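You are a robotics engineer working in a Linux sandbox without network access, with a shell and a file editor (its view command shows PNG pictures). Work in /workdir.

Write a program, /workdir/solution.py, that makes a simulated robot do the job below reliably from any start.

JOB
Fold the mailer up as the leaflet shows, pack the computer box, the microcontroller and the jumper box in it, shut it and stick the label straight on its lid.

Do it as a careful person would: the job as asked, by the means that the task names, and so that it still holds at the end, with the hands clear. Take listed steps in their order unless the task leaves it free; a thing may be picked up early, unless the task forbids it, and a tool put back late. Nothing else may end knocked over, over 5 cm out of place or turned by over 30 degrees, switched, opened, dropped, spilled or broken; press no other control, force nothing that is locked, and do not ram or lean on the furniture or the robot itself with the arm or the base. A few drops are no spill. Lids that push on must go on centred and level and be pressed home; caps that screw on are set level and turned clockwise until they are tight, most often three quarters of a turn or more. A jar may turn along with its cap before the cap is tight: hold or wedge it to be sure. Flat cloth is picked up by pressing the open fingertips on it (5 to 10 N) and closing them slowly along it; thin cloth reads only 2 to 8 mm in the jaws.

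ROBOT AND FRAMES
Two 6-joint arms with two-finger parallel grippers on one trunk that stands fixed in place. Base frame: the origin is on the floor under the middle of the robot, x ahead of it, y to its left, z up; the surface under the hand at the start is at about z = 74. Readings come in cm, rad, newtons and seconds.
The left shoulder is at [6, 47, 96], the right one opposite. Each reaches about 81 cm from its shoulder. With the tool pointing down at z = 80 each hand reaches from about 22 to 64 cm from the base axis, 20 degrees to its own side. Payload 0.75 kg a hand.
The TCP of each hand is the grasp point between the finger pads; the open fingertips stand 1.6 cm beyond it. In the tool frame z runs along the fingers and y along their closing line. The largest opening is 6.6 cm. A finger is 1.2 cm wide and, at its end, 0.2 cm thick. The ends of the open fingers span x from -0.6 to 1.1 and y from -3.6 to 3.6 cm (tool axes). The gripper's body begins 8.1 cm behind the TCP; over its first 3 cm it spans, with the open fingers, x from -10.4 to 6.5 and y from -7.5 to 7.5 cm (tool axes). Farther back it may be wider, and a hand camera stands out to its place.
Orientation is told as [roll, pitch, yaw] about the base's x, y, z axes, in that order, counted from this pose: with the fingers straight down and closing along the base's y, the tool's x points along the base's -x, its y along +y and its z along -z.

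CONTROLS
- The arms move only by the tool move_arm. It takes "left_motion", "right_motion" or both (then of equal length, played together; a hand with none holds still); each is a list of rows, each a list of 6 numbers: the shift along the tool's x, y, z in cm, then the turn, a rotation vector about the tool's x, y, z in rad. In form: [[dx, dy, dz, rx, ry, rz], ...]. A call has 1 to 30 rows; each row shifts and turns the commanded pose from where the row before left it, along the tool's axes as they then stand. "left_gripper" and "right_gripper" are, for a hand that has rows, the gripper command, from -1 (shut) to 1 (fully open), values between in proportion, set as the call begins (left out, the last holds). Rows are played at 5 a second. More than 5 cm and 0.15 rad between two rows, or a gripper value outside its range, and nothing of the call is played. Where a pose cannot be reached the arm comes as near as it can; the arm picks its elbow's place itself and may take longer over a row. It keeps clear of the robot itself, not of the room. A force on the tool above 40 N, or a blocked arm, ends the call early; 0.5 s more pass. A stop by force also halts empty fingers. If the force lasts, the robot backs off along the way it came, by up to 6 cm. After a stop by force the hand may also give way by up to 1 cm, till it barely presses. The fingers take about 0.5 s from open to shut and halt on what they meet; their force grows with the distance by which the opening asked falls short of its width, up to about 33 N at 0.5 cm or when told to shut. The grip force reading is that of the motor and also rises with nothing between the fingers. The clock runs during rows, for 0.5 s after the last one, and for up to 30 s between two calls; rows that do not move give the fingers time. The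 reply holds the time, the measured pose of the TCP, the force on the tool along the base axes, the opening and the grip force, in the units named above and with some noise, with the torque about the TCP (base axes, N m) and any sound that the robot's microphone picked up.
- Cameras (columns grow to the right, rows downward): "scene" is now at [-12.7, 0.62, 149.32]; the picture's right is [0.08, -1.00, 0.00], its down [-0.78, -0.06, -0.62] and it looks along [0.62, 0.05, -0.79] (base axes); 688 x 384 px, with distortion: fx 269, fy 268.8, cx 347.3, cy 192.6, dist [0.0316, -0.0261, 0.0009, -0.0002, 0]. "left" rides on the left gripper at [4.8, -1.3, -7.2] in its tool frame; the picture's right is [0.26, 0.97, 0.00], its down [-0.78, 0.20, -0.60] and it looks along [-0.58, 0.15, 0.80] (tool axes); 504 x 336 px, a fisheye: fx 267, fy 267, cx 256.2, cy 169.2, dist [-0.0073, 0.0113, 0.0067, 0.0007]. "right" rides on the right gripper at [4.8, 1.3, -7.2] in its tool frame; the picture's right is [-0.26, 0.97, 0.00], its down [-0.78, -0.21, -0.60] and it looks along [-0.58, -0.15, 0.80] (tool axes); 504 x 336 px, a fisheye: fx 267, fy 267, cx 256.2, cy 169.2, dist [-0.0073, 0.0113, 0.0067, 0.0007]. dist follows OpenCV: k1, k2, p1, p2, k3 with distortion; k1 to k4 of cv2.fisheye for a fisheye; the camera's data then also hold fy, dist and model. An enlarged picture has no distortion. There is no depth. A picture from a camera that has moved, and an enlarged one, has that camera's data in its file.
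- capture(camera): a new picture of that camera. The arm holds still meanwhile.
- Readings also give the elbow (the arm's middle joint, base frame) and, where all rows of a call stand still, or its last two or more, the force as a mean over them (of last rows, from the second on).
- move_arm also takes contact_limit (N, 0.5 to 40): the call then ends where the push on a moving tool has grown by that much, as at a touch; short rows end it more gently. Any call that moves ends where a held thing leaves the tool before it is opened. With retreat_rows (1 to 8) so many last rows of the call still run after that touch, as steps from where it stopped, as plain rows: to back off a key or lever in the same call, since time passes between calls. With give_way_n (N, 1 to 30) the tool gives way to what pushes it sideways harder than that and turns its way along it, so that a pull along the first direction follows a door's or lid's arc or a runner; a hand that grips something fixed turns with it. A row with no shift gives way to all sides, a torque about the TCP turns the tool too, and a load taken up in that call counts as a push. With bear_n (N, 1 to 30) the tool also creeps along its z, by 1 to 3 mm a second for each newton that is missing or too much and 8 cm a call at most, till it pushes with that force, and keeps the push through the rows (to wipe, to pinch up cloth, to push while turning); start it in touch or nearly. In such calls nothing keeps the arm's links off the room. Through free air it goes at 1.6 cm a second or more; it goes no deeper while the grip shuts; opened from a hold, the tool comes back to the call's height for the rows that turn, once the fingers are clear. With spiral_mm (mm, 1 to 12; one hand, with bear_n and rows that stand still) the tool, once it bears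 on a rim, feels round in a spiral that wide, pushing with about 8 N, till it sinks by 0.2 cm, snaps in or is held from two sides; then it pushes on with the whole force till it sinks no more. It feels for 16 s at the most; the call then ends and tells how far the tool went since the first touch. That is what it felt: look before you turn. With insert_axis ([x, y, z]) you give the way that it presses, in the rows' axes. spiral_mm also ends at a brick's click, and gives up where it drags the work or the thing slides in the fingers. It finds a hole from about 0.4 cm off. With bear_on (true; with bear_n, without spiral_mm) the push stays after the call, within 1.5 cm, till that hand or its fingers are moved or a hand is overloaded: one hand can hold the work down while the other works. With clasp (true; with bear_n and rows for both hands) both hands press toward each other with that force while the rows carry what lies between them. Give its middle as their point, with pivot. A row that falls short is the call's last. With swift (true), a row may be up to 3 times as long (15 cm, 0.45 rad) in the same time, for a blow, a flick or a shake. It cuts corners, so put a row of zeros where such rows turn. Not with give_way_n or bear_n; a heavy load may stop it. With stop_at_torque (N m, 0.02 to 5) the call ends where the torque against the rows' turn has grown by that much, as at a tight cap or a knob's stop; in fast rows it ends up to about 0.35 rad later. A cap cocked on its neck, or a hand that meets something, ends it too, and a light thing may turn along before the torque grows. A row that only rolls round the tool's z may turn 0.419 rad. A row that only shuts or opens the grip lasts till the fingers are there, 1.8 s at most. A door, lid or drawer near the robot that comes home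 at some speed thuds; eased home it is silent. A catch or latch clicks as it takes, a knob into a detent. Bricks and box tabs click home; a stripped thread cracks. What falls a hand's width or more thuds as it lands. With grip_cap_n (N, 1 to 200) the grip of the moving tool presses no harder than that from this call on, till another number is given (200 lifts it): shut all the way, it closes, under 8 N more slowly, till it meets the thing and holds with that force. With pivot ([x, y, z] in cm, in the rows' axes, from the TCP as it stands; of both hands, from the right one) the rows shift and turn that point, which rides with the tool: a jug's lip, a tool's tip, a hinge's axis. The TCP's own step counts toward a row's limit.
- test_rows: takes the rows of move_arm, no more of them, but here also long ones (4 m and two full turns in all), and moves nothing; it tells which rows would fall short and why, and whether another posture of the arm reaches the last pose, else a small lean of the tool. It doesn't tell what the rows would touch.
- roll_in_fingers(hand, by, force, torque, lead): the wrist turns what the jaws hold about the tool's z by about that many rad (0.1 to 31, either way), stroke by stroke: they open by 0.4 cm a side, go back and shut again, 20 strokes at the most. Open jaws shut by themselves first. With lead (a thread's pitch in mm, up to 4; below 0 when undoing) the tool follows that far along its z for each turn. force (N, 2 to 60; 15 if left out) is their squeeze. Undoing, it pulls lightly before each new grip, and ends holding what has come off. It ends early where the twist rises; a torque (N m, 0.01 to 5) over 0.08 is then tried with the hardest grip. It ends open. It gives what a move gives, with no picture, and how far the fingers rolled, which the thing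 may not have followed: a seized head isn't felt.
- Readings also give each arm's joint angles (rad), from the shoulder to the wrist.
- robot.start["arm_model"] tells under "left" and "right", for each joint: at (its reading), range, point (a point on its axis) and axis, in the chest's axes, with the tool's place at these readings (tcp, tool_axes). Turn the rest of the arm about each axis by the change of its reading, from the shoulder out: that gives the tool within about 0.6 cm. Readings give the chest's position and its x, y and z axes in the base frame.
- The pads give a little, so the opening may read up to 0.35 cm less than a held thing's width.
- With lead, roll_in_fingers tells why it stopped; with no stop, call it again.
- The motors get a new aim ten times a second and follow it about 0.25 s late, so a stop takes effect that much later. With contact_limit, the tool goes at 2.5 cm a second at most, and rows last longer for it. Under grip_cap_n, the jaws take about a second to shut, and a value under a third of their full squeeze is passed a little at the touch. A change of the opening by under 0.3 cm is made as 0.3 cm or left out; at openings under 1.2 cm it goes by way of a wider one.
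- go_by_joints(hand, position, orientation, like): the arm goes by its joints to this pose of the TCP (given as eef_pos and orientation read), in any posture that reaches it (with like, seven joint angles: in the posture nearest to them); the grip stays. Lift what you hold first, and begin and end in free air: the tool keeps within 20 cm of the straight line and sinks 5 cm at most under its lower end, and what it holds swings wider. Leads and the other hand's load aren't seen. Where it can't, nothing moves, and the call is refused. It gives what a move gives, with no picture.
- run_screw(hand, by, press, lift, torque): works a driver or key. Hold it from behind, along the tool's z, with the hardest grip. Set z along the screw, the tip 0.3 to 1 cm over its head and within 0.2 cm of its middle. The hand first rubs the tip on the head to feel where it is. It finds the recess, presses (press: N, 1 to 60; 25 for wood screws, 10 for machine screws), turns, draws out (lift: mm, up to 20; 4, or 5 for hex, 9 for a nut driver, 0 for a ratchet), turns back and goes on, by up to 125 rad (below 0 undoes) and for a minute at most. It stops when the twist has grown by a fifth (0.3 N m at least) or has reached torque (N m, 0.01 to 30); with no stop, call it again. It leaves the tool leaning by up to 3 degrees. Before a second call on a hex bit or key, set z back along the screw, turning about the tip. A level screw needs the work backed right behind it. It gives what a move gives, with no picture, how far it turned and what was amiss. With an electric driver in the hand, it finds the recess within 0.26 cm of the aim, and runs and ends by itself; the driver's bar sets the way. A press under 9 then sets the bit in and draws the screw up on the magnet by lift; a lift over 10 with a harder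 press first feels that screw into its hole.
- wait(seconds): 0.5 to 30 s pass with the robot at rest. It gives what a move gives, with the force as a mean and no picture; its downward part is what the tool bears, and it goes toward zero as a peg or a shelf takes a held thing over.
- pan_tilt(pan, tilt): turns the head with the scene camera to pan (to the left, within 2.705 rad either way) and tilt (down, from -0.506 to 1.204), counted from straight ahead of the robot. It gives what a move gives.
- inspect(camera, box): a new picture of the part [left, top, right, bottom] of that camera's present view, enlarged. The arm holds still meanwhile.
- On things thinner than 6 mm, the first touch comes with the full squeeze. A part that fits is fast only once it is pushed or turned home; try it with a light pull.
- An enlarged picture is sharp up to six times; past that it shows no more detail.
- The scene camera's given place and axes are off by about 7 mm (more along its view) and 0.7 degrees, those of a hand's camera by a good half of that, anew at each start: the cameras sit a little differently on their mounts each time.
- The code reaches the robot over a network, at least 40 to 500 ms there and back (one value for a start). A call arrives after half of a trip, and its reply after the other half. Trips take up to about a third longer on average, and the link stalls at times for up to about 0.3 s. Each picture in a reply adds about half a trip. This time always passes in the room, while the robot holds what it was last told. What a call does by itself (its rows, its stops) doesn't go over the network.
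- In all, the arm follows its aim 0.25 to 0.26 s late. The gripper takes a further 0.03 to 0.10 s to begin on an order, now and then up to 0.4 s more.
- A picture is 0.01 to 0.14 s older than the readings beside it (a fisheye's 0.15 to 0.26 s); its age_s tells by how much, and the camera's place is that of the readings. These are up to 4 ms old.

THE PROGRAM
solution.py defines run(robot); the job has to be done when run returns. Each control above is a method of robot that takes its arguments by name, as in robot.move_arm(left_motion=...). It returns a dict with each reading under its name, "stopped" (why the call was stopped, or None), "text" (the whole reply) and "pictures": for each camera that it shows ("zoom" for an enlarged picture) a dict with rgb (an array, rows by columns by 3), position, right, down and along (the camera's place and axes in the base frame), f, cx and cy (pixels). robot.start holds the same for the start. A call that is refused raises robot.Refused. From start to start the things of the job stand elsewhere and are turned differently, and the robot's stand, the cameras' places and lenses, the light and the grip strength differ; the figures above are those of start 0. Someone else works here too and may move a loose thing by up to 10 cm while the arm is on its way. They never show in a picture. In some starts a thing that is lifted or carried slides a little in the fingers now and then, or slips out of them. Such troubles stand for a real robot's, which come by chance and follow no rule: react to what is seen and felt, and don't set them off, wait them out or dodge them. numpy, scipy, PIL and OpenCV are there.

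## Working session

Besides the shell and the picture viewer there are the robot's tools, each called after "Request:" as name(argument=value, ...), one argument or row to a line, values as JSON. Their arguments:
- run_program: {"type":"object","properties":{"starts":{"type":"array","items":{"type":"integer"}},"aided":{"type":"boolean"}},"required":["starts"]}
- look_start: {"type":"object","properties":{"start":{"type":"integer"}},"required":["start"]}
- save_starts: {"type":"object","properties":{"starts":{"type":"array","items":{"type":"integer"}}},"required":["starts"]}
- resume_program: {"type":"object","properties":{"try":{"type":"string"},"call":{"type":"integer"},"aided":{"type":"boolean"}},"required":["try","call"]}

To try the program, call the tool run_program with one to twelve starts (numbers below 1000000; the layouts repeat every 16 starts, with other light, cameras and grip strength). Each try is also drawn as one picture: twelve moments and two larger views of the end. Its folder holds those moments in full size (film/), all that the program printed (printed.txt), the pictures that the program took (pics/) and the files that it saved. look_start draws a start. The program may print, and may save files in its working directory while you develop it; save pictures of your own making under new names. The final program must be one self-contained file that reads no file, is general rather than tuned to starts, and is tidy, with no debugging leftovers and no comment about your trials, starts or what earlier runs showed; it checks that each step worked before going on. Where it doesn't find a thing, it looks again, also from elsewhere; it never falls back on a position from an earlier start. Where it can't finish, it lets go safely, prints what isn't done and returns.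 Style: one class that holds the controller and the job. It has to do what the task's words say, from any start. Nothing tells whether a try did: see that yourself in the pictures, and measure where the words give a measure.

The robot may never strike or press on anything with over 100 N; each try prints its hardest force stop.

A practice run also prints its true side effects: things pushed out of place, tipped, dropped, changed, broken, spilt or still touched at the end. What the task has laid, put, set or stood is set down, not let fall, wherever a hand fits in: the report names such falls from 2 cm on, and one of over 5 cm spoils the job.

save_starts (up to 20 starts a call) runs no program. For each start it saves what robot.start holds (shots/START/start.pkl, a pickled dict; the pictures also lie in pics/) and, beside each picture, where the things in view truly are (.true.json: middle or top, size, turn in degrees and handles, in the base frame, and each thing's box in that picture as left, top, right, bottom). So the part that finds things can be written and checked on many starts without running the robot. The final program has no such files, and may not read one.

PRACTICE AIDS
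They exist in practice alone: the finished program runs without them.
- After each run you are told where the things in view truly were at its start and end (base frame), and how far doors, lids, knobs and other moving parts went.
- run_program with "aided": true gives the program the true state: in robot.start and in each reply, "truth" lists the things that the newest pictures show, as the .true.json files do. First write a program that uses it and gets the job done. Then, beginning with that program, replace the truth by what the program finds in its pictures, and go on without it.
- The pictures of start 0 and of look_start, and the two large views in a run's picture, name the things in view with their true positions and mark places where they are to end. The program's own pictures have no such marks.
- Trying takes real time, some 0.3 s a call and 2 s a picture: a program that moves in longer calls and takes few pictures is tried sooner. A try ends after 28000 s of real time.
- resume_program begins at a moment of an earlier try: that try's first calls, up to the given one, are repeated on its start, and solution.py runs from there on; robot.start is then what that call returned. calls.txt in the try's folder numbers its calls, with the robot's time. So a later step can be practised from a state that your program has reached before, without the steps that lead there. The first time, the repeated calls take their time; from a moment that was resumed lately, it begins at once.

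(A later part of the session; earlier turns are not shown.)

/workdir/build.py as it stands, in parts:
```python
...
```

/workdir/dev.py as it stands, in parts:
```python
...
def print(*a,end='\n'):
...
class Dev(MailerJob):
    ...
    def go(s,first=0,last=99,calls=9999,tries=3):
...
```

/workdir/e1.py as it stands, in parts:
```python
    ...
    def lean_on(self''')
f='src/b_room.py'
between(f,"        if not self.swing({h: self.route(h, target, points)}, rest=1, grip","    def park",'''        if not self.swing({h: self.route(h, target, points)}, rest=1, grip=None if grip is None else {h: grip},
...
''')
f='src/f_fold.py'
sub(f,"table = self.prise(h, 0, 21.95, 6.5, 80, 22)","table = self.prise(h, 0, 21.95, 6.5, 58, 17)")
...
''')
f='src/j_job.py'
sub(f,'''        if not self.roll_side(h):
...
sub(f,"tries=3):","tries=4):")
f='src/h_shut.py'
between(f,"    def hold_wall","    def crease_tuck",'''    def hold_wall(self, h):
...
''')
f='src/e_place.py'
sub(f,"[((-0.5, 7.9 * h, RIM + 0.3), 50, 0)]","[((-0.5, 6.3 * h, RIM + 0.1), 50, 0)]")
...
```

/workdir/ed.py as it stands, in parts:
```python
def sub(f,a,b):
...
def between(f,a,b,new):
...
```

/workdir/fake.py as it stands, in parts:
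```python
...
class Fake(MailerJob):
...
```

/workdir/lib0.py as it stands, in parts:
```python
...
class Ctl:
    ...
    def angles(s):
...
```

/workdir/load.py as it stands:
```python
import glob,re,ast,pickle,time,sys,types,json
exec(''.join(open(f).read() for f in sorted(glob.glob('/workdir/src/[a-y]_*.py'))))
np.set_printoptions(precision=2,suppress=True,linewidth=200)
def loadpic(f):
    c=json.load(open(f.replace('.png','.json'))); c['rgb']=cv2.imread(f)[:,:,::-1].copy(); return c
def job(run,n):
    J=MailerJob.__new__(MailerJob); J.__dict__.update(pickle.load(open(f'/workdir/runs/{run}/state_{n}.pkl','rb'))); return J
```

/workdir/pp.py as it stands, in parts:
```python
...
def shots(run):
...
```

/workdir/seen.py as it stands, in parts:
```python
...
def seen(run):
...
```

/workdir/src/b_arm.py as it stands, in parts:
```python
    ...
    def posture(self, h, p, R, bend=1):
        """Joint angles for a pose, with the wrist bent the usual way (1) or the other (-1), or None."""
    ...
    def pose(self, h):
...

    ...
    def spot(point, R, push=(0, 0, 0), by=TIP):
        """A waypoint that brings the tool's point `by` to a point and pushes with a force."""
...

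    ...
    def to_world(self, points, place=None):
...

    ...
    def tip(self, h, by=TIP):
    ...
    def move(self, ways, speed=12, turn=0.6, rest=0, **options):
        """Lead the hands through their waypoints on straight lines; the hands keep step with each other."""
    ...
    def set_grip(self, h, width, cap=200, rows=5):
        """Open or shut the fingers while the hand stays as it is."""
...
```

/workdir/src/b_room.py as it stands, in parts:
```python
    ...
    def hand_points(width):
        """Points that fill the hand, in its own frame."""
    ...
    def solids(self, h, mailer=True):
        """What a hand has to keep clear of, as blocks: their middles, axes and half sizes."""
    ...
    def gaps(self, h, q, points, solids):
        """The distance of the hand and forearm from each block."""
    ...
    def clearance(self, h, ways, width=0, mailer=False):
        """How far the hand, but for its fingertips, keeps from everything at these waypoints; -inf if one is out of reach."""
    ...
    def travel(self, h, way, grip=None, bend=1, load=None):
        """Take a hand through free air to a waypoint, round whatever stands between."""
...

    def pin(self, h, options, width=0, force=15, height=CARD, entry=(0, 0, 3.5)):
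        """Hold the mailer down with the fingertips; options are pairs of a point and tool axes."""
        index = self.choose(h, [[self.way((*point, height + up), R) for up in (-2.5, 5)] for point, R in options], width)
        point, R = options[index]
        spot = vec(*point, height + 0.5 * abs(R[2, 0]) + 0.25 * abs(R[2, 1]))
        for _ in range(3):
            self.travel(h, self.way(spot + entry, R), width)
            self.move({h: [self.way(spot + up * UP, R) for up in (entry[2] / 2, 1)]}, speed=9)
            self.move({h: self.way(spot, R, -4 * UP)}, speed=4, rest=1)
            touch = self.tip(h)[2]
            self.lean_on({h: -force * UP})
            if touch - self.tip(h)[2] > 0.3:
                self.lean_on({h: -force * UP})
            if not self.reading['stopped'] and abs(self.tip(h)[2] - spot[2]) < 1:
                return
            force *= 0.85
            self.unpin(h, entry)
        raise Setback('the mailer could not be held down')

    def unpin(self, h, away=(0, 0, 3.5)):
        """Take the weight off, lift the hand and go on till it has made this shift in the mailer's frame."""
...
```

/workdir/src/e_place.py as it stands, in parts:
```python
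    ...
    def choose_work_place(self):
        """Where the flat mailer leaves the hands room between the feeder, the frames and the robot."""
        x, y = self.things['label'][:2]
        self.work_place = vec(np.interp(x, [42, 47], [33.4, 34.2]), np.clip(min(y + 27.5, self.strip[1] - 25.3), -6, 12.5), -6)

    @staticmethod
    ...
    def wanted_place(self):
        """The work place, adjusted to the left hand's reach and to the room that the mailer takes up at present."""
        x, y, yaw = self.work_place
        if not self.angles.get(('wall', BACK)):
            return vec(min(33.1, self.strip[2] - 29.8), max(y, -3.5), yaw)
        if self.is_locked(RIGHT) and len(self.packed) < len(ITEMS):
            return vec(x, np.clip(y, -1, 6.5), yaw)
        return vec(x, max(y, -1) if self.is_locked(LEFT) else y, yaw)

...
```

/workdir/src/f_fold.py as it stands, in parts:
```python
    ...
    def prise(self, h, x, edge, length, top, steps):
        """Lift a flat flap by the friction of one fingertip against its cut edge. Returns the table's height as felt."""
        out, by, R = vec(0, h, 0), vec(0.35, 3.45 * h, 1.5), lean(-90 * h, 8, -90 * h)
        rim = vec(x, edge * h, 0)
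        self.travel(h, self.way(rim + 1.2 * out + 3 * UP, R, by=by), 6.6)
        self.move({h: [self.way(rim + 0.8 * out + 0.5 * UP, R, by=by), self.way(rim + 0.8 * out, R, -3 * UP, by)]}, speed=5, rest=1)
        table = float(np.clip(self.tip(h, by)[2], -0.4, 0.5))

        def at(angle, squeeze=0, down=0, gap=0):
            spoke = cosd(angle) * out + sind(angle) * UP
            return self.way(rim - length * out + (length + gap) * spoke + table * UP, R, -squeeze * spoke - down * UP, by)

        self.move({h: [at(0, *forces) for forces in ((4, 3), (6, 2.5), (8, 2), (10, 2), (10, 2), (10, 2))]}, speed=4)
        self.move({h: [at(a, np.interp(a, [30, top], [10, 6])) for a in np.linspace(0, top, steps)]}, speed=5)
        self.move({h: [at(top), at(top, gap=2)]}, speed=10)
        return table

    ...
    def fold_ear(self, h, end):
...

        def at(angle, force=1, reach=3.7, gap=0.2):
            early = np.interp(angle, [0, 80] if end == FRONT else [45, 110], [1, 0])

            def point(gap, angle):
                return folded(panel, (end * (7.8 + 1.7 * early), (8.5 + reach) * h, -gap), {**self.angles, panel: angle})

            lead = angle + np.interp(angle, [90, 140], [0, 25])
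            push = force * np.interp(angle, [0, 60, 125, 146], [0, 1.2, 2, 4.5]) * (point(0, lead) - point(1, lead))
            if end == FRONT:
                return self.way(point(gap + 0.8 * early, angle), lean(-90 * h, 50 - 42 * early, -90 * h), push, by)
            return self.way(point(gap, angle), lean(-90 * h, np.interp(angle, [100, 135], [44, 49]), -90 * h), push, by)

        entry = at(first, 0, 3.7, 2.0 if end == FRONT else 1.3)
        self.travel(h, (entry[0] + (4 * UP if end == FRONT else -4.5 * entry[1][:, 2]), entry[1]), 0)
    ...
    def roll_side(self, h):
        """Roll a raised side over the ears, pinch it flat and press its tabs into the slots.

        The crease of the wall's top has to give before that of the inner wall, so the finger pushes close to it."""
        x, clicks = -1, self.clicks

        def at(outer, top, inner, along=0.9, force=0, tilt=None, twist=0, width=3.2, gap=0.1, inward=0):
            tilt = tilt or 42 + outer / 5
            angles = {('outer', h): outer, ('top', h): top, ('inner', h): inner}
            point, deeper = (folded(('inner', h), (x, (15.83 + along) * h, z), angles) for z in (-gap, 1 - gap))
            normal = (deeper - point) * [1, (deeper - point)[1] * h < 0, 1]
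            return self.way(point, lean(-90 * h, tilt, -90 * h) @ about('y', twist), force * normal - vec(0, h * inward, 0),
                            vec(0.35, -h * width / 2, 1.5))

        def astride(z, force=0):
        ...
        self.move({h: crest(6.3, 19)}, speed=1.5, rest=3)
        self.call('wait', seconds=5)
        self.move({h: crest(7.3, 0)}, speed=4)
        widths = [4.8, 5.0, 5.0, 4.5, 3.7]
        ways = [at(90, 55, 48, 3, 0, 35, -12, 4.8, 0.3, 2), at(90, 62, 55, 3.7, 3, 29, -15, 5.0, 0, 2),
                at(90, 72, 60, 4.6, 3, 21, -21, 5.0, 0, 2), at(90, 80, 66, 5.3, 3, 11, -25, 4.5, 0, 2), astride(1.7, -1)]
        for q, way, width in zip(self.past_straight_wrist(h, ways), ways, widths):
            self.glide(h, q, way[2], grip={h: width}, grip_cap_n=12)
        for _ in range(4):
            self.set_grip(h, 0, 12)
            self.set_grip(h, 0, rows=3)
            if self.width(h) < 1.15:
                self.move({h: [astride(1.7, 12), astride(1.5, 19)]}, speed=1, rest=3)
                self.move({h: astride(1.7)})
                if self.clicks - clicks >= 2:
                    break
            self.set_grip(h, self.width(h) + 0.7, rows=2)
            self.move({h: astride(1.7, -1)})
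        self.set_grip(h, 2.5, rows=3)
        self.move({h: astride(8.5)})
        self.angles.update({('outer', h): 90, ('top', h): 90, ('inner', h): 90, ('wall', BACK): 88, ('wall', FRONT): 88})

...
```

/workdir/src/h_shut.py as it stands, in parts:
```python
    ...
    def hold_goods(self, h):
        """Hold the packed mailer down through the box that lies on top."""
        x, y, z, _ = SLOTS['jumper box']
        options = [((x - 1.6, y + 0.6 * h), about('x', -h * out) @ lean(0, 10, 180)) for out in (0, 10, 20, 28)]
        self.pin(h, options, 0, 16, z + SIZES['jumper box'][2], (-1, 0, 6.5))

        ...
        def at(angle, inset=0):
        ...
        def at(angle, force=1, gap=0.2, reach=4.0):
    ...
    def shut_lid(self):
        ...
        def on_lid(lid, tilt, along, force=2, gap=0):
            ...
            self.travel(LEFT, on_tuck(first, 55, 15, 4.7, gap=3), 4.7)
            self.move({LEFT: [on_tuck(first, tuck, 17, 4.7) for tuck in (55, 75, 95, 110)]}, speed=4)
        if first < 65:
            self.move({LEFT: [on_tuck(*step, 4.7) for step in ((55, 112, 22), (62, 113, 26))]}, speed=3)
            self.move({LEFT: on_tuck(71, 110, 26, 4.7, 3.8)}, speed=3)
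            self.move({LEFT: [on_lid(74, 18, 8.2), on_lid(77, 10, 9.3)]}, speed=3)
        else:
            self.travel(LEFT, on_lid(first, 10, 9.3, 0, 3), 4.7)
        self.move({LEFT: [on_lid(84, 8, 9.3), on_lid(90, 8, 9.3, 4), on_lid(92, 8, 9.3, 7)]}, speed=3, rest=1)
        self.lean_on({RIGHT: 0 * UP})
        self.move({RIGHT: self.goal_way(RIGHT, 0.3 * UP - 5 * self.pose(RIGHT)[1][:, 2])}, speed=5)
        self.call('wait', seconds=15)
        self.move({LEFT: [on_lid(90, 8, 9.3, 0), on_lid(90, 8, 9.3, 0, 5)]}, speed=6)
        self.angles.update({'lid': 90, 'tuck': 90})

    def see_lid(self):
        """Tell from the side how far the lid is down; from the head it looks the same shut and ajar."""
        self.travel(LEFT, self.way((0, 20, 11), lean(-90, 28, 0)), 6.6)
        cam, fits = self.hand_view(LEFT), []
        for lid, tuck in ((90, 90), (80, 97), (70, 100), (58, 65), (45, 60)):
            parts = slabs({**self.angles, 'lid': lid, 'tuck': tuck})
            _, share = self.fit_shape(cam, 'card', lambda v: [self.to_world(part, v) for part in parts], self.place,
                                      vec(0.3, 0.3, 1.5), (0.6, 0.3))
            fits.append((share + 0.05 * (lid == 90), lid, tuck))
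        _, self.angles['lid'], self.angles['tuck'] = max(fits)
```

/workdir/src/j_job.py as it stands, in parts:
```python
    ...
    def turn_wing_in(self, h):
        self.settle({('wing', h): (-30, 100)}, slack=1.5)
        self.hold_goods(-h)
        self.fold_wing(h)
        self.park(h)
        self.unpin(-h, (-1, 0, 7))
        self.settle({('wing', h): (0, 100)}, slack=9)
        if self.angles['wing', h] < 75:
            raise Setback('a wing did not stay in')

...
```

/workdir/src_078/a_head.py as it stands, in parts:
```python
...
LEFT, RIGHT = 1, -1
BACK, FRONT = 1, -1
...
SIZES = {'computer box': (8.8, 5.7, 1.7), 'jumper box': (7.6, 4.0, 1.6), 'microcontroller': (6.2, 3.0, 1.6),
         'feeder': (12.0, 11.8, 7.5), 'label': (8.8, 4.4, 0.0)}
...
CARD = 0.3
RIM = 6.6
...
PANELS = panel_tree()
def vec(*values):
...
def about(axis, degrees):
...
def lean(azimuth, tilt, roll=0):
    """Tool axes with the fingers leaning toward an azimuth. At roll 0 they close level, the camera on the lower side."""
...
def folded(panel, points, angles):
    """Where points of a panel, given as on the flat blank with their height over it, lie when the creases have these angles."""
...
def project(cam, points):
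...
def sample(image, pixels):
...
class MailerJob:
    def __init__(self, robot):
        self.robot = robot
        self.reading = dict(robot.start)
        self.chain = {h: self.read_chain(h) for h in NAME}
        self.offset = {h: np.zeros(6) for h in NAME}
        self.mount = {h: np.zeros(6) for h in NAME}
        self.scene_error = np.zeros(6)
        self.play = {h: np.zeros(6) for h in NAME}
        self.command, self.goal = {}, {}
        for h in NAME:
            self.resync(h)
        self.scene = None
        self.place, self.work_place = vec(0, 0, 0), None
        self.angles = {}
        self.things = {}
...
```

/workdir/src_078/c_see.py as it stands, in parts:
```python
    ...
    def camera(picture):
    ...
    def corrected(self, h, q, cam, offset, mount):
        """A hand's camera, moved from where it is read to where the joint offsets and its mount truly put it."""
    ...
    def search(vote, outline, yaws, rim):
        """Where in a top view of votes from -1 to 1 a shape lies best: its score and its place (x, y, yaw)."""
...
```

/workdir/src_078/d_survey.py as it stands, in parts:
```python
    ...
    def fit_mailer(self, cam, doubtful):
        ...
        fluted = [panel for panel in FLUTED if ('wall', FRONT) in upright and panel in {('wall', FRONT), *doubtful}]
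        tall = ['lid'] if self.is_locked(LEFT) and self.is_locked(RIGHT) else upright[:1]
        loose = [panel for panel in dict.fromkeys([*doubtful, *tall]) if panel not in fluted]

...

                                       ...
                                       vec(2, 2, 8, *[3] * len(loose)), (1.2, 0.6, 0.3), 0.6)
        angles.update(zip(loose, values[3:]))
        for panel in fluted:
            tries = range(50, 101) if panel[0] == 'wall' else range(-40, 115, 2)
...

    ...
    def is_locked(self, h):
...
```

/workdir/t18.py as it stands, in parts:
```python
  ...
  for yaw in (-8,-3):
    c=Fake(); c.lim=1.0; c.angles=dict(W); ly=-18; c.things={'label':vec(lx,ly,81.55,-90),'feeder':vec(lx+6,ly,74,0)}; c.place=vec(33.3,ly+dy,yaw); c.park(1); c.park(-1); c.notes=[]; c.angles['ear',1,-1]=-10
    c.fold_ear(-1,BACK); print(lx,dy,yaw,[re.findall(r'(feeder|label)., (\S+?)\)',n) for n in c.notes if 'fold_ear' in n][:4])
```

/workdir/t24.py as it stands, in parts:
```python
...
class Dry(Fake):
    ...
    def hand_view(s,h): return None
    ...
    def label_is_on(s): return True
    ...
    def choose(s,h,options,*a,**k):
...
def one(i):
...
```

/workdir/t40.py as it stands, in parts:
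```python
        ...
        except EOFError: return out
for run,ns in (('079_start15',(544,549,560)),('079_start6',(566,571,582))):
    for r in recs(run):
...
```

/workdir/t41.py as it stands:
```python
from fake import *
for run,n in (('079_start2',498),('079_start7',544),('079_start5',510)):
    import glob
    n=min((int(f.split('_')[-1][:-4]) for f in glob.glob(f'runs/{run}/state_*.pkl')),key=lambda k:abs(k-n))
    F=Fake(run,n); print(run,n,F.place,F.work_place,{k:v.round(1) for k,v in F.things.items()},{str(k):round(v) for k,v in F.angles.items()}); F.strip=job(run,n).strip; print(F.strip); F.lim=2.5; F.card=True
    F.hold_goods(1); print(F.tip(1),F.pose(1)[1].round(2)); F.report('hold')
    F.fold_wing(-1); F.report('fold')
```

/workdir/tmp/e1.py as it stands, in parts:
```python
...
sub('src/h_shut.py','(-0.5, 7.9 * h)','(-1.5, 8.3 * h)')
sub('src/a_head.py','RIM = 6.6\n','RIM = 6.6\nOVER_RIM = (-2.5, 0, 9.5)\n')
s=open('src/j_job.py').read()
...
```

```bash
cd /workdir && cp -r src src_079 && cat ed.py && cat > /tmp/e.py <<'E'
from ed import *
sub('src/d_survey.py',"""        tall = ['lid'] if self.is_locked(LEFT) and self.is_locked(RIGHT) else upright[:1]
""","""        tall = ['lid'] * (angles.get('lid', 0) < 30) if self.is_locked(LEFT) and self.is_locked(RIGHT) else upright[:1]
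""")
sub('src/d_survey.py',"""        angles.update(zip(loose, values[3:]))
""","""        angles.update({panel: value for panel, value in zip(loose, values[3:]) if abs(value - angles.get(panel, 0)) < 20})
""")
sub('src/f_fold.py',"""        x, clicks = -1, self.clicks
""","""        x, clicks, presses = -1, self.clicks, 0
""")
sub('src/f_fold.py',"""        for _ in range(4):
            self.set_grip(h, 0, 12)""","""        for _ in range(15):
            self.set_grip(h, 0, 12)""")
sub('src/f_fold.py',"""[astride(1.7, 12), astride(1.5, 19)]}, speed=1, rest=3)
                self.move({h: astride(1.7)})
                if self.clicks - clicks >= 2:
""","""[astride(1.7, 12), astride(1.5, 17)]}, speed=1, rest=3)
                self.move({h: astride(1.7)})
                presses += 1
                if self.clicks - clicks >= 2 or presses == 6:
""")
sub('src/f_fold.py',"((4, 3), (6, 2.5), (8, 2), (10, 2), (10, 2), (10, 2))","((4, 3), (6, 3), (8, 4), (10, 5), (10, 4), (10, 3), (10, 3))")
sub('src/e_place.py',"""        self.work_place = vec(np.interp(x, [42, 47], [33.4, 34.2]), np.clip(min(y + 27.5, self.strip[1] - 25.3), -6, 12.5), -6)
""","""        self.clear_of_feeder = min(y + 27.5, 12.5)
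        self.work_place = vec(np.interp(x, [42, 47], [33.4, 34.2]), max(min(self.clear_of_feeder, self.strip[1] - 25.3), -6), -6)
""")
sub('src/e_place.py',"max(y, -1) if self.is_locked(LEFT) else y","max(self.clear_of_feeder, -1) if self.is_locked(LEFT) else y")
sub('src/a_head.py',"self.place, self.work_place = vec(0, 0, 0), None","self.place, self.work_place, self.clear_of_feeder = vec(0, 0, 0), None, None")
sub('src/h_shut.py',"(x - 1.6, y + 0.6 * h)","(x - 2.5, y + 0.3 * h)")
sub('src/h_shut.py',"z + SIZES['jumper box'][2], (-1, 0, 6.5))","z + SIZES['jumper box'][2], (-0.5, 0, 6.5))")
sub('src/j_job.py',"self.unpin(-h, (-1, 0, 7))","self.unpin(-h, (-0.5, 0, 7))")
sub('src/b_room.py',"abs(self.tip(h)[2] - spot[2]) < 1:","self.tip(h)[2] - spot[2] < 1:")
sub('src/h_shut.py',"""on_lid(92, 8, 9.3, 7)]}, speed=3, rest=1)
""","""on_lid(92, 8, 9.3, 7)]}, speed=3, rest=1)
        short = self.pose(LEFT)[0][2] - on_lid(92, 8, 9.3)[0][2] + 0.3
        if short > 0.1:
            self.move({LEFT: on_lid(92, 8, 9.3, 7 + 9 * min(short, 1))}, rest=2)
""")
between('src/h_shut.py',"        cam, fits = self.hand_view(LEFT), []","XXXX","") if 0 else None
s=open('src/h_shut.py').read(); i=s.index("        cam, fits = self.hand_view(LEFT), []")
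s=s[:i]+'''        cam = self.hand_view(LEFT)
        tint, lit = self.tint(cam, 'card')

        def brown(points):
            return sample(tint * lit, project(cam, self.to_world(points)))

        table, card = (np.median(brown([(x, y, z) for x in range(-4, 5)])) for y, z in ((13, 0), (3, RIM)))
        rim = [(x, y, 0) for x in (21.5, 22.3) for y in np.linspace(-7, -3, 6)]
        raised = [lid for lid in (74, 62, 50) if np.mean(brown(folded('lid', rim, {**self.angles, 'lid': lid})) > 0.3 * table + 0.7 * card) > 0.7]
        if 74 in raised:
            self.angles.update({'lid': min(raised) - 4, 'tuck': 100 if len(raised) == 1 else 62})
'''
open('src/h_shut.py','w').write(s)
E
python3 /tmp/e.py 2>&1 || PYTHONPATH=$PYTHONPATH:/workdir python3 /tmp/e.py; cat t24.py; git status >/dev/null 2>&1; grep -n "clear_of_feeder" src/*.py | cut -c1-120
```

```text
def sub(f,a,b):
    s=open(f).read(); assert s.count(a)==1,(f,a[:60],s.count(a)); open(f,'w').write(s.replace(a,b))
def between(f,a,b,new):
    s=open(f).read(); i=s.index(a); j=s.index(b,i) if b else len(s); open(f,'w').write(s[:i]+new+s[j:])
# dry run of the whole job with ideal arms and perfect sight
from fake import *
from t8 import setup
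from multiprocessing import Pool
class Dry(Fake):
    robot=types.SimpleNamespace(Refused=ZeroDivisionError)
    def calibrate(s): pass
    def find(s,name): s.things[name]=s.true[name]; return s.true[name]
    def find_strip(s): pass
    def locate(s,d=None):
        for p in d or {}: s.angles.setdefault(p,0)
    def settle(s,d=None,slack=1):
        s.place=s.place+s.rng.uniform(-1,1,3)*vec(.6,.6,2)*(s.n>0)
        super().settle(d,slack)
    def hand_view(s,h): return None
    def fit_thing(s,cam,name,pose): return pose
    def is_packed(s,n): return n in s.inside
    def see_held_label(s): return True
    def label_is_on(s): return True
    def fit_shape(s,cam,kind,shape,start,*a): return start,0.5
    def choose(s,h,options,*a,**k):
        i=super().choose(h,options,*a,**k)
        if 'hold_wall' in s.where()+'<'+sys._getframe(2).f_code.co_name: s.notes.append(f'reach: hold_wall option {i}')
        return i
    def carry(s,name,target,side=0,height=8):
        s.held=SIZES[name][1]-0.1; super().carry(name,target,side,height); s.held=0.3; s.true[name]=target
        if height==8: s.inside.add(name)
    def persist(s,step,*a):
        try: step(*a)
        except Setback as e: s.notes.append(f'SETBACK {step.__name__} {a} {e}')
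def one(i):
    c=Dry(); c.rng=np.random.default_rng(i); c.packed=set(); c.offset={h:c.rng.normal(0,1,6)*[.01,.01,.01,.04,.03,.05] for h in NAME}; T=setup(c,i%16); c.true=dict(c.things); c.angles={}; c.inside=set(); c.table={}; c.lim=0
    m=T['mailer']; c.place=vec(*m['centre'][:2],(m['yaw']+270)%360-180); L=c.things['label']; c.strip=(L[1]-8,L[1]+51,L[0]+22)
    t=time.time(); c.run(); return f'{i}: calls {c.n} rows {c.rows} {time.time()-t:.0f}s\n   '+'\n   '.join(dict.fromkeys(n for n in c.notes if 'SETBACK' in n or 'reach' in n or 'jump' in n or min([float(v) for v in re.findall(r", (-?\d+\.\d)\)",n)])<-0.75))
if __name__=='__main__':
    with Pool(2) as p: print(*p.map(one,map(int,sys.argv[1:])),sep='\n')
src/a_head.py:175:        self.place, self.work_place, self.clear_of_feeder = vec(0, 0, 0), None, None
src/e_place.py:7:        self.clear_of_feeder = min(y + 27.5, 12.5)
src/e_place.py:8:        self.work_place = vec(np.interp(x, [42, 47], [33.4, 34.2]), max(min(self.clear_of_feeder, self.
src/e_place.py:25:        return vec(x, max(self.clear_of_feeder, -1) if self.is_locked(LEFT) else y, yaw)
```

```bash
cd /workdir && python3 - <<'E'
from ed import *
sub('t24.py',"    def label_is_on(s): return True\n","    def label_is_on(s): return True\n    def see_lid(s): s.travel(LEFT, s.way((0, 20, 11), lean(-90, 28, 0)), 6.6)\n")
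sub('t24.py',"c.lim=0\n","c.lim=1.0\n")
sub('t24.py',"'jump' in n or min(","'jump' in n or re.search(r\"'(feeder|label)', (-|0\\.[0-7])\",n) and 'label:' not in n and 'peel' not in n or min(")
E
cat > t43.py <<'E'
from seen import *
from pp import shots
for S in (4,9,5,15,0,1,12,11,6):
    run=f'079_start{S}'; D=[d for d in seen(run) if d['kind']=='lid0'][0]; m=shots(run); n=min(k for k in m if k>D['n'])
    st=max(int(f.split('_')[-1][:-4]) for f in glob.glob(f'runs/{run}/state_*.pkl') if int(f.split('_')[-1][:-4])<n)
    J=job(run,st); J.place=D['place']; J.angles=dict(D['angles'],lid=90)
    way=J.way((0, 20, 11), lean(-90, 28, 0)); q=J.posture(1,*way[:2])
    cam=J.corrected(1,q-J.offset[1],J.camera(loadpic(m[n])),J.offset[1],J.mount[1])
    J.travel=lambda *a:0; J.hand_view=lambda h:cam; J.see_lid()
    tint,lit=J.tint(cam,'card'); b=lambda p: sample(tint*lit,project(cam,J.to_world(p)))
    table,card=(np.median(b([(x, y, z) for x in range(-4, 5)])) for y, z in ((13, 0), (3, RIM))); rim = [(x, y, 0) for x in (21.5, 22.3) for y in np.linspace(-7, -3, 6)]
    print(S,J.angles['lid'],round(table,2),round(card,2),[round(float(np.mean(b(folded('lid',rim,{**J.angles,'lid':a}))>0.3*table+0.7*card)),2) for a in (90,82,74,62,50)])
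E
export OMP_NUM_THREADS=1; python3 t43.py; timeout 560 python3 t24.py 7 2 5 11 3 10 13 14 | cut -c1-170
```

```text
4 90 0.04 0.19 [0.92, 0.17, 0.0, 0.0, 0.0]
9 90 0.03 0.14 [1.0, 0.08, 0.0, 0.0, 0.0]
5 90 0.05 0.21 [0.92, 0.17, 0.0, 0.0, 0.0]
15 90 0.04 0.21 [0.92, 0.0, 0.0, 0.0, 0.0]
0 90 0.06 0.23 [1.0, 0.0, 0.0, 0.0, 0.0]
1 90 0.06 0.22 [1.0, 0.0, 0.0, 0.0, 0.0]
12 90 0.11 0.21 [1.0, 0.17, 0.17, 0.0, 0.0]
11 90 0.03 0.16 [1.0, 0.33, 0.0, 0.0, 0.0]
6 90 0.06 0.23 [0.83, 0.0, 0.0, 0.0, 0.0]
The job is done.
The job is done.
The job is done.
The job is done.
The job is done.
The job is done.
The job is done.
The job is done.
7: calls 368 rows 2847 53s
   fold_ear:1185<turn_ears_in:1605 h-1 [('label', 0.1)]
   fold_ear:1186<turn_ears_in:1605 h-1 [('label', 0.4)]
   fold_ear:1188<turn_ears_in:1605 h-1 [('label', 0.4), ('feeder', 0.4)]
   reach: hold_wall option 0
2: calls 351 rows 2739 50s
   fold_ear:1188<turn_ears_in:1605 h-1 [('label', 0.4), ('feeder', 1.0)]
   reach: hold_wall option 0
5: calls 369 rows 2907 48s
   fold_ear:1188<turn_ears_in:1605 h-1 [('label', 0.4)]
   reach: hold_wall option 1
11: calls 368 rows 2872 48s
   fold_ear:1188<turn_ears_in:1605 h-1 [('label', 0.4)]
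   reach: hold_wall option 1
3: calls 342 rows 2674 48s
   reach: hold_wall option 0
10: calls 364 rows 2897 53s
   fold_ear:1188<turn_ears_in:1605 h-1 [('label', 0.6)]
   reach: hold_wall option 1
13: calls 361 rows 2865 52s
   travel:518<carry:1339 h-1 [('label', 0.6)]
   carry:1341<move_aside:1577 h-1 [('label', 0.1)]
   carry:1342<move_aside:1577 h-1 [('label', 0.1)]
   carry:1343<move_aside:1577 h-1 [('label', 0.1)]
   carry:1344<move_aside:1577 h-1 [('label', 0.0)]
   travel:518<carry:1329 h-1 [('label', 0.4)]
   carry:1333<pack:1648 h-1 [('label', 0.1), ('feeder', 0.4)]
   carry:1334<pack:1648 h-1 [('label', 0.4), ('feeder', 0.4)]
   carry:1336<pack:1648 h-1 [('label', 0.3)]
   reach: hold_wall option 0
14: calls 370 rows 2874 48s
   fold_ear:1185<turn_ears_in:1605 h-1 [('label', 0.1)]
   fold_ear:1186<turn_ears_in:1605 h-1 [('label', 0.1)]
   fold_ear:1186<turn_ears_in:1605 h-1 [('feeder', 0.4), ('label', 1.0)]
   fold_ear:1188<turn_ears_in:1605 h-1 [('label', 0.4), ('feeder', 0.4)]
   reach: hold_wall option 1
```

```bash
cd /workdir && python3 - <<'E'
from ed import *
sub('src/f_fold.py',"def at(angle, force=1, reach=3.7, gap=0.2):\n            early","def at(angle, force=1, reach=3.7, gap=0.2, aside=None):\n            early, azimuth")
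sub('src/f_fold.py',"= np.interp(angle, [0, 80] if end == FRONT else [45, 110], [1, 0])\n","= np.interp(angle, [0, 80] if end == FRONT else [45, 110], [1, 0]), h * ((turn if aside is None else aside) - 90)\n")
sub('src/f_fold.py',"lean(-90 * h, 50 - 42 * early, -90 * h), push, by)","lean(azimuth, 50 - 42 * early, -90 * h), push, by)")
sub('src/f_fold.py',"lean(-90 * h, np.interp(angle, [100, 135], [44, 49]), -90 * h), push, by)\n\n","""lean(azimuth, np.interp(angle, [100, 135], [44, 49]), -90 * h), push, by)

        turns = (0, 6, 12) if (h, end) == (RIGHT, BACK) else (0,)
        turn = turns[self.choose(h, [[at(first, 0, 3.7, 1.3, aside), at(80, 0, 4.5, 3, aside)] for aside in turns], margin=1.3)]
""")
sub('src/h_shut.py',"for lid in (74, 62, 50)","for lid in (80, 68, 56)")
sub('src/h_shut.py',"if 74 in raised:","if 80 in raised:")
sub('src/h_shut.py',"min(raised) - 4, 'tuck': 100 if len(raised) == 1 else 62","min(raised) - 5, 'tuck': 100 if len(raised) == 1 else 62")
E
sed -n '/def fold_ear/,/self.angles\[panel\] = 90/p' src/f_fold.py; export OMP_NUM_THREADS=1; timeout 560 python3 t24.py 7 14 2 5 | cut -c1-170; python3 t41.py 2>&1 | grep -A3 "hold calls"
```

```text
    def fold_ear(self, h, end):
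        """Push an ear in, so far that it springs back to square."""
        panel, by = ('ear', end, h), vec(-0.15 if end == BACK else 0.9, 0, 1.6)
        first = min(self.angles.get(panel, 0) - 5, 45)

        def at(angle, force=1, reach=3.7, gap=0.2, aside=None):
            early, azimuth = np.interp(angle, [0, 80] if end == FRONT else [45, 110], [1, 0]), h * ((turn if aside is None else aside) - 90)

            def point(gap, angle):
                return folded(panel, (end * (7.8 + 1.7 * early), (8.5 + reach) * h, -gap), {**self.angles, panel: angle})

            lead = angle + np.interp(angle, [90, 140], [0, 25])
            push = force * np.interp(angle, [0, 60, 125, 146], [0, 1.2, 2, 4.5]) * (point(0, lead) - point(1, lead))
            if end == FRONT:
                return self.way(point(gap + 0.8 * early, angle), lean(azimuth, 50 - 42 * early, -90 * h), push, by)
            return self.way(point(gap, angle), lean(azimuth, np.interp(angle, [100, 135], [44, 49]), -90 * h), push, by)

        turns = (0, 6, 12) if (h, end) == (RIGHT, BACK) else (0,)
        turn = turns[self.choose(h, [[at(first, 0, 3.7, 1.3, aside), at(80, 0, 4.5, 3, aside)] for aside in turns], margin=1.3)]
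        entry = at(first, 0, 3.7, 2.0 if end == FRONT else 1.3)
        self.travel(h, (entry[0] + (4 * UP if end == FRONT else -4.5 * entry[1][:, 2]), entry[1]), 0)
        self.move({h: entry})
        self.move({h: [at(angle) for angle in np.linspace(first, 146, 11)]}, speed=6, rest=1)
        self.call('wait', seconds=10)
        self.move({h: [at(angle, 0) for angle in (120, 95, 80)] + [at(80, 0, 4.5, 3)]}, speed=10)
        self.angles[panel] = 90
The job is done.
The job is done.
The job is done.
The job is done.
7: calls 361 rows 2823 52s
   SETBACK turn_ears_in (-1,) the right hand cannot reach [24.7 -0.6 79.5]
   reach: hold_wall option 1
14: calls 363 rows 2829 49s
   fold_ear:1188<turn_ears_in:1607 h-1 [('feeder', 0.5)]
   SETBACK turn_ears_in (-1,) the right hand cannot reach [25.6  1.7 79.5]
   reach: hold_wall option 1
2: calls 351 rows 2767 49s
   SETBACK turn_ears_in (-1,) the right hand cannot reach [24.6 -2.2 79.5]
   reach: hold_wall option 1
5: calls 369 rows 2925 49s
   SETBACK turn_ears_in (-1,) the right hand cannot reach [24.7 -2.3 79.5]
   reach: hold_wall option 1
-- hold calls 4 rows 38
   travel:518<pin:546 h1 [("('wing', 1)", 2.0)]
   pin:547<hold_goods:1363 h1 [("('wing', 1)", 0.5)]
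   pin:548<hold_goods:1363 h1 [("('wing', 1)", 0.5)]
--
-- hold calls 4 rows 38
   travel:518<pin:546 h1 [("('wing', 1)", 1.9)]
   pin:547<hold_goods:1363 h1 [("('wing', 1)", 0.3)]
   pin:548<hold_goods:1363 h1 [("('wing', 1)", 0.3)]
--
-- hold calls 4 rows 38
   travel:518<pin:546 h1 [("('wing', 1)", 1.9)]
   pin:547<hold_goods:1363 h1 [("('wing', 1)", 0.3)]
   pin:548<hold_goods:1363 h1 [("('wing', 1)", 0.3)]
```

```bash
cd /workdir && python3 - <<'E'
from ed import *
sub('src/f_fold.py',"def at(angle, force=1, reach=3.7, gap=0.2, aside=None):\n            early, azimuth = np.interp(angle, [0, 80] if end == FRONT else [45, 110], [1, 0]), h * ((turn if aside is None else aside) - 90)\n",
"def at(angle, force=1, reach=3.7, gap=0.2):\n            early = np.interp(angle, [0, 80] if end == FRONT else [45, 110], [1, 0])\n")
sub('src/f_fold.py',"""        turns = (0, 6, 12) if (h, end) == (RIGHT, BACK) else (0,)
        turn = turns[self.choose(h, [[at(first, 0, 3.7, 1.3, aside), at(80, 0, 4.5, 3, aside)] for aside in turns], margin=1.3)]
""","""        for azimuth in (-90 * h, -84 * h, -78 * h):
            if (h, end) != (RIGHT, BACK) or self.clearance(h, [at(first, 0, 3.7, 1.3), at(80, 0, 4.5, 3)]) > 1.3:
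                break
""")
E
cat > t41.py <<'E'
from fake import *
import glob
for run,n in (('079_start2',498),('079_start7',544),('079_start0',490),('079_start15',480)):
    n=min((int(f.split('_')[-1][:-4]) for f in glob.glob(f'runs/{run}/state_*.pkl')),key=lambda k:abs(k-n))
    F=Fake(run,n); h=1; F.angles['wing',1]=95; print(run,n,F.place); F.strip=job(run,n).strip
    for dy in (2.1,1.0):
      for tilt in (10,14):
        out=[]
        for o in (0,5,10,20):
            R=about('x',-h*o)@lean(0,tilt,180); ways=[F.way((-2.1,dy,3.6+up),R) for up in (-2.5,0,5)]
            qs=[F.posture(h,*w[:2]) for w in ways]
            if any(q is None for q in qs): out.append('unreach'); continue
            sol=F.solids(h); N=['deck','table']+list(F.things)+['mat','cells','case','frames']+list(map(str,PANELS)); P=F.hand_points(0)
            g=F.gaps(h,qs[1],P,sol); out.append(f"{o}: c{F.clearance(h,[ways[0],ways[2]]):.1f} wing{g[N.index(str(('wing',1)))]:.1f} front{g[N.index(str(('wall',-1)))]:.1f}")
        print('  ',dy,tilt,' | '.join(out))
E
OMP_NUM_THREADS=1 python3 t41.py
```

```text
079_start2 498 [33.25  9.17 -6.77]
   2.1 10 0: c1.0 wing2.2 front1.2 | 5: c1.2 wing1.2 front1.2 | 10: c1.2 wing0.3 front1.1 | 20: c1.1 wing0.0 front0.7
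   2.1 14 0: c-0.1 wing2.2 front1.0 | 5: c0.1 wing1.2 front1.0 | 10: c0.1 wing0.2 front0.8 | 20: c-inf wing-0.1 front0.3
   1.0 10 0: c1.0 wing2.7 front1.2 | 5: c1.1 wing2.3 front1.2 | 10: c1.1 wing1.3 front1.1 | 20: c1.0 wing-0.1 front0.7
   1.0 14 0: c-0.1 wing3.3 front1.0 | 5: c0.0 wing2.3 front1.0 | 10: c0.0 wing1.2 front0.8 | 20: c0.1 wing-0.0 front0.3
079_start7 544 [33.41  8.9  -6.22]
   2.1 10 0: c1.1 wing2.2 front1.4 | 5: c1.3 wing1.3 front1.3 | 10: c1.3 wing0.2 front1.1 | 20: c1.2 wing0.0 front0.8
   2.1 14 0: c0.0 wing2.2 front1.1 | 5: c0.2 wing1.2 front1.0 | 10: c0.3 wing0.1 front0.8 | 20: c0.3 wing-0.1 front0.4
   1.0 10 0: c1.0 wing3.0 front1.4 | 5: c1.2 wing2.3 front1.3 | 10: c1.2 wing1.3 front1.1 | 20: c1.0 wing-0.1 front0.8
   1.0 14 0: c-0.1 wing3.3 front1.1 | 5: c0.1 wing2.3 front1.0 | 10: c0.2 wing1.2 front0.8 | 20: c0.2 wing0.0 front0.4
079_start0 492 [33.65 -0.88 -7.17]
   2.1 10 0: c1.3 wing2.2 front1.2 | 5: c1.5 wing1.2 front1.2 | 10: c1.6 wing0.3 front1.1 | 20: c1.5 wing0.1 front0.7
   2.1 14 0: c0.2 wing2.3 front1.0 | 5: c0.4 wing1.2 front1.0 | 10: c0.5 wing0.2 front0.8 | 20: c0.6 wing-0.1 front0.3
   1.0 10 0: c1.2 wing2.7 front1.2 | 5: c1.4 wing2.3 front1.2 | 10: c1.5 wing1.3 front1.1 | 20: c1.4 wing-0.1 front0.7
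   1.0 14 0: c0.1 wing3.3 front1.0 | 5: c0.3 wing2.3 front1.0 | 10: c0.4 wing1.3 front0.8 | 20: c0.5 wing-0.0 front0.3
079_start15 485 [35.25  4.26 -6.08]
   2.1 10 0: c2.0 wing2.2 front1.2 | 5: c2.2 wing1.2 front1.2 | 10: c2.3 wing0.2 front1.1 | 20: c2.4 wing0.1 front0.7
   2.1 14 0: c1.0 wing2.3 front1.0 | 5: c1.2 wing1.2 front1.0 | 10: c1.3 wing0.2 front0.8 | 20: c1.5 wing-0.1 front0.3
   1.0 10 0: c1.9 wing2.7 front1.2 | 5: c2.1 wing2.3 front1.2 | 10: c2.2 wing1.3 front1.1 | 20: c2.3 wing-0.1 front0.7
   1.0 14 0: c0.9 wing3.3 front1.0 | 5: c1.1 wing2.3 front1.0 | 10: c1.2 wing1.3 front0.8 | 20: c1.4 wing-0.0 front0.3
```

```bash
cd /workdir && python3 - <<'E'
from ed import *
sub('src/b_room.py',"height=CARD, entry=(0, 0, 3.5)):","height=CARD, entry=(0, 0, 3.5), margin=2.0):")
sub('src/b_room.py',"for point, R in options], width)\n        point, R = options[index]","for point, R in options], width, margin)\n        point, R = options[index]")
sub('src/h_shut.py',"for out in (0, 10, 20, 28)]","for out in (0, 6, 12, 20, 28)]")
sub('src/h_shut.py',"(x - 2.5, y + 0.3 * h)), ","(x - 2.2, y)), ") if 0 else None
sub('src/h_shut.py',"(x - 2.5, y + 0.3 * h)","(x - 2.2, y)")
sub('src/h_shut.py',"(-0.5, 0, 6.5))","(-0.5, 0, 6.5), 0.3)")
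E
cat > exp.py <<'E'
@guarded
def run(c):
    c.go(calls=800,tries=3)
E
export OMP_NUM_THREADS=1; timeout 560 python3 t24.py 7 14 2 5 0 1 8 12 | cut -c1-170; python3 build.py
```

```text
The job is done.
The job is done.
The job is done.
The job is done.
7: calls 368 rows 2855 52s
   fold_ear:1191<turn_ears_in:1608 h-1 [('label', 0.4), ('feeder', 0.4)]
   reach: hold_wall option 0
14: calls 370 rows 2880 48s
   fold_ear:1189<turn_ears_in:1608 h-1 [('feeder', 0.5)]
   fold_ear:1189<turn_ears_in:1608 h-1 [('feeder', 0.4), ('label', 1.0)]
   fold_ear:1191<turn_ears_in:1608 h-1 [('label', 0.4), ('feeder', 0.4)]
   reach: hold_wall option 1
2: calls 351 rows 2746 46s
   fold_ear:1191<turn_ears_in:1608 h-1 [('label', 0.4), ('feeder', 1.0)]
   reach: hold_wall option 0
5: calls 369 rows 2913 49s
   fold_ear:1191<turn_ears_in:1608 h-1 [('label', 0.4)]
   reach: hold_wall option 1
0: calls 370 rows 2858 52s
   fold_ear:1191<turn_ears_in:1608 h-1 [('label', 0.4), ('feeder', 0.8)]
   reach: hold_wall option 1
1: calls 360 rows 2816 58s
   reach: hold_wall option 0
8: calls 362 rows 2860 54s
   prise:1089<lift_ear:1098 h1 [('deck', -1.2)]
   prise:1090<lift_ear:1098 h1 [('deck', -0.8)]
   fold_ear:1191<turn_ears_in:1608 h-1 [('label', 0.4), ('feeder', 0.5)]
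   reach: hold_wall option 1
12: calls 352 rows 2803 52s
   reach: hold_wall option 0
```

```bash
cd /workdir && cat > t41.py <<'E'
from fake import *
F=Fake('079_start7',295); F.strip=job('079_start7',295).strip; F.angles['ear',1,-1]=48; h=-1;end=1; panel=('ear',1,-1); by=vec(-.15,0,1.6)
for y in (9.8,11.1):
  F.place=vec(33.9,y,-5)
  for az in (90,84,78,72):
    out=[]
    for angle,reach,gap in ((43,3.7,1.3),(43,3.7,.2),(60,3.7,.2),(100,3.7,.2),(146,3.7,.2),(80,3.7,.2),(80,4.5,3),(80,3.7,1.5)):
        early=np.interp(angle,[45,110],[1,0]); pt=folded(panel,(7.8+1.7*early,-(8.5+reach),-gap),{**F.angles,panel:angle})
        w=F.way(pt,lean(az,np.interp(angle,[100,135],[44,49]),90),by=by); q=F.posture(h,*w[:2])
        if q is None: out.append('x'); continue
        sol=F.solids(h); N=['deck','table']+list(F.things)+['mat','cells','case','frames']+list(map(str,PANELS)); g=F.gaps(h,q,F.hand_points(0),sol)
        out.append(f"{min(g[N.index('label')],g[N.index('feeder')]):.1f}/{g[N.index(str(('wing',-1)))]:.1f}/{g[0]:.0f}/{q[4]:.2f}")
    print(y,az,*out)
E
OMP_NUM_THREADS=1 python3 t41.py
```

```text
9.8 90 0.1/0.5/12/0.47 0.2/-0.1/11/0.46 0.2/0.5/11/0.44 1.1/1.0/10/0.41 1.5/-0.1/12/0.45 0.5/1.0/10/0.42 0.8/1.4/10/0.44 0.3/0.8/10/0.43
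9.8 84 0.1/0.7/11/0.39 0.4/-0.1/10/0.37 1.1/0.6/10/0.35 1.9/1.3/9/0.32 2.2/0.0/11/0.37 1.8/1.2/9/0.33 1.8/1.7/9/0.36 1.5/1.0/9/0.35
9.8 78 0.7/0.8/10/0.30 1.3/0.1/10/0.29 2.1/0.8/9/0.27 1.8/1.5/8/0.24 1.6/0.3/10/0.29 2.3/1.4/8/0.25 2.3/1.9/8/0.29 2.3/1.1/9/0.27
9.8 72 1.4/0.9/10/0.23 2.2/0.4/9/0.21 2.8/1.0/8/0.20 1.8/1.7/8/0.16 1.1/0.6/9/0.23 2.3/1.5/8/0.18 2.3/2.2/7/0.23 2.3/1.3/8/0.20
11.1 90 0.1/0.5/12/0.46 0.2/-0.1/11/0.45 0.5/0.5/11/0.43 2.0/1.0/10/0.40 2.3/-0.1/12/0.44 1.1/1.0/10/0.41 0.9/1.4/10/0.43 0.4/0.8/10/0.42
11.1 84 0.1/0.7/11/0.37 0.5/-0.1/10/0.36 1.3/0.6/10/0.34 2.6/1.3/9/0.31 3.0/0.0/11/0.35 2.0/1.2/9/0.32 2.0/1.7/9/0.35 1.7/1.0/9/0.34
11.1 78 0.9/0.8/10/0.29 1.6/0.1/10/0.27 2.5/0.8/9/0.25 2.0/1.5/8/0.22 2.5/0.3/10/0.27 2.3/1.4/8/0.23 2.3/1.9/8/0.27 2.3/1.1/9/0.25
11.1 72 1.7/0.9/10/0.20 2.7/0.4/9/0.19 2.8/1.0/8/0.17 1.8/1.7/8/0.14 1.9/0.6/9/0.20 2.3/1.5/8/0.16 2.3/2.2/7/0.21 2.3/1.3/8/0.18
```

```bash
cd /workdir && python3 - <<'E'
from ed import *
sub('src/f_fold.py',"[at(first, 0, 3.7, 1.3), at(80, 0, 4.5, 3)]) > 1.3","[at(first, 0, 3.7, 1.3), at(80, 0, 4, 1.5), at(80, 0, 4.5, 3)]) > 1.3")
E
export OMP_NUM_THREADS=1; timeout 560 python3 t24.py 7 14 2 0 | cut -c1-170; sed -n 1189,1191p <(cat src/[a-y]_*.py); python3 build.py
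```

```text
The job is done.
The job is done.
The job is done.
The job is done.
7: calls 368 rows 2855 59s
   fold_ear:1191<turn_ears_in:1608 h-1 [('label', 0.4), ('feeder', 0.4)]
   reach: hold_wall option 0
14: calls 370 rows 2880 55s
   fold_ear:1189<turn_ears_in:1608 h-1 [('feeder', 0.5)]
   fold_ear:1189<turn_ears_in:1608 h-1 [('feeder', 0.4), ('label', 1.0)]
   fold_ear:1191<turn_ears_in:1608 h-1 [('label', 0.4), ('feeder', 0.4)]
   reach: hold_wall option 1
2: calls 351 rows 2746 55s
   fold_ear:1191<turn_ears_in:1608 h-1 [('label', 0.4), ('feeder', 1.0)]
   reach: hold_wall option 0
0: calls 370 rows 2858 59s
   fold_ear:1191<turn_ears_in:1608 h-1 [('label', 0.4), ('feeder', 0.8)]
   reach: hold_wall option 1
        self.move({h: [at(angle) for angle in np.linspace(first, 146, 11)]}, speed=6, rest=1)
        self.call('wait', seconds=10)
        self.move({h: [at(angle, 0) for angle in (120, 95, 80)] + [at(80, 0, 4.5, 3)]}, speed=10)
```

```bash
cd /workdir && cat > t44.py <<'E'
from t24 import *
class D2(Dry):
    def clearance(s,h,ways,*a,**k):
        r=super().clearance(h,ways,*a,**k)
        if sys._getframe(1).f_code.co_name=='fold_ear': print('clear',round(r,2),s.place,s.angles.get(('ear',1,-1)),s.things['label'])
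        return r
    def fold_ear(s,h,end):
        s.notes=[]; super().fold_ear(h,end); print(h,end,s.notes)
    def steps(s): return super().steps()[:10]
import t24; t24.Dry=D2; t24.one(7)
E
OMP_NUM_THREADS=1 python3 t44.py | cut -c1-400
```

```text
1 1 []
1 -1 []
clear 0.09 [33.4 10.8 -6. ] 48 [ 39.8 -16.7  81.5 -95. ]
clear 0.81 [33.4 10.8 -6. ] 48 [ 39.8 -16.7  81.5 -95. ]
clear 1.73 [33.4 10.8 -6. ] 48 [ 39.8 -16.7  81.5 -95. ]
-1 1 []
-1 -1 ["fold_ear:1191<turn_ears_in:1608 h-1 [('label', 0.4), ('feeder', 0.4)]"]
The job is done.
```

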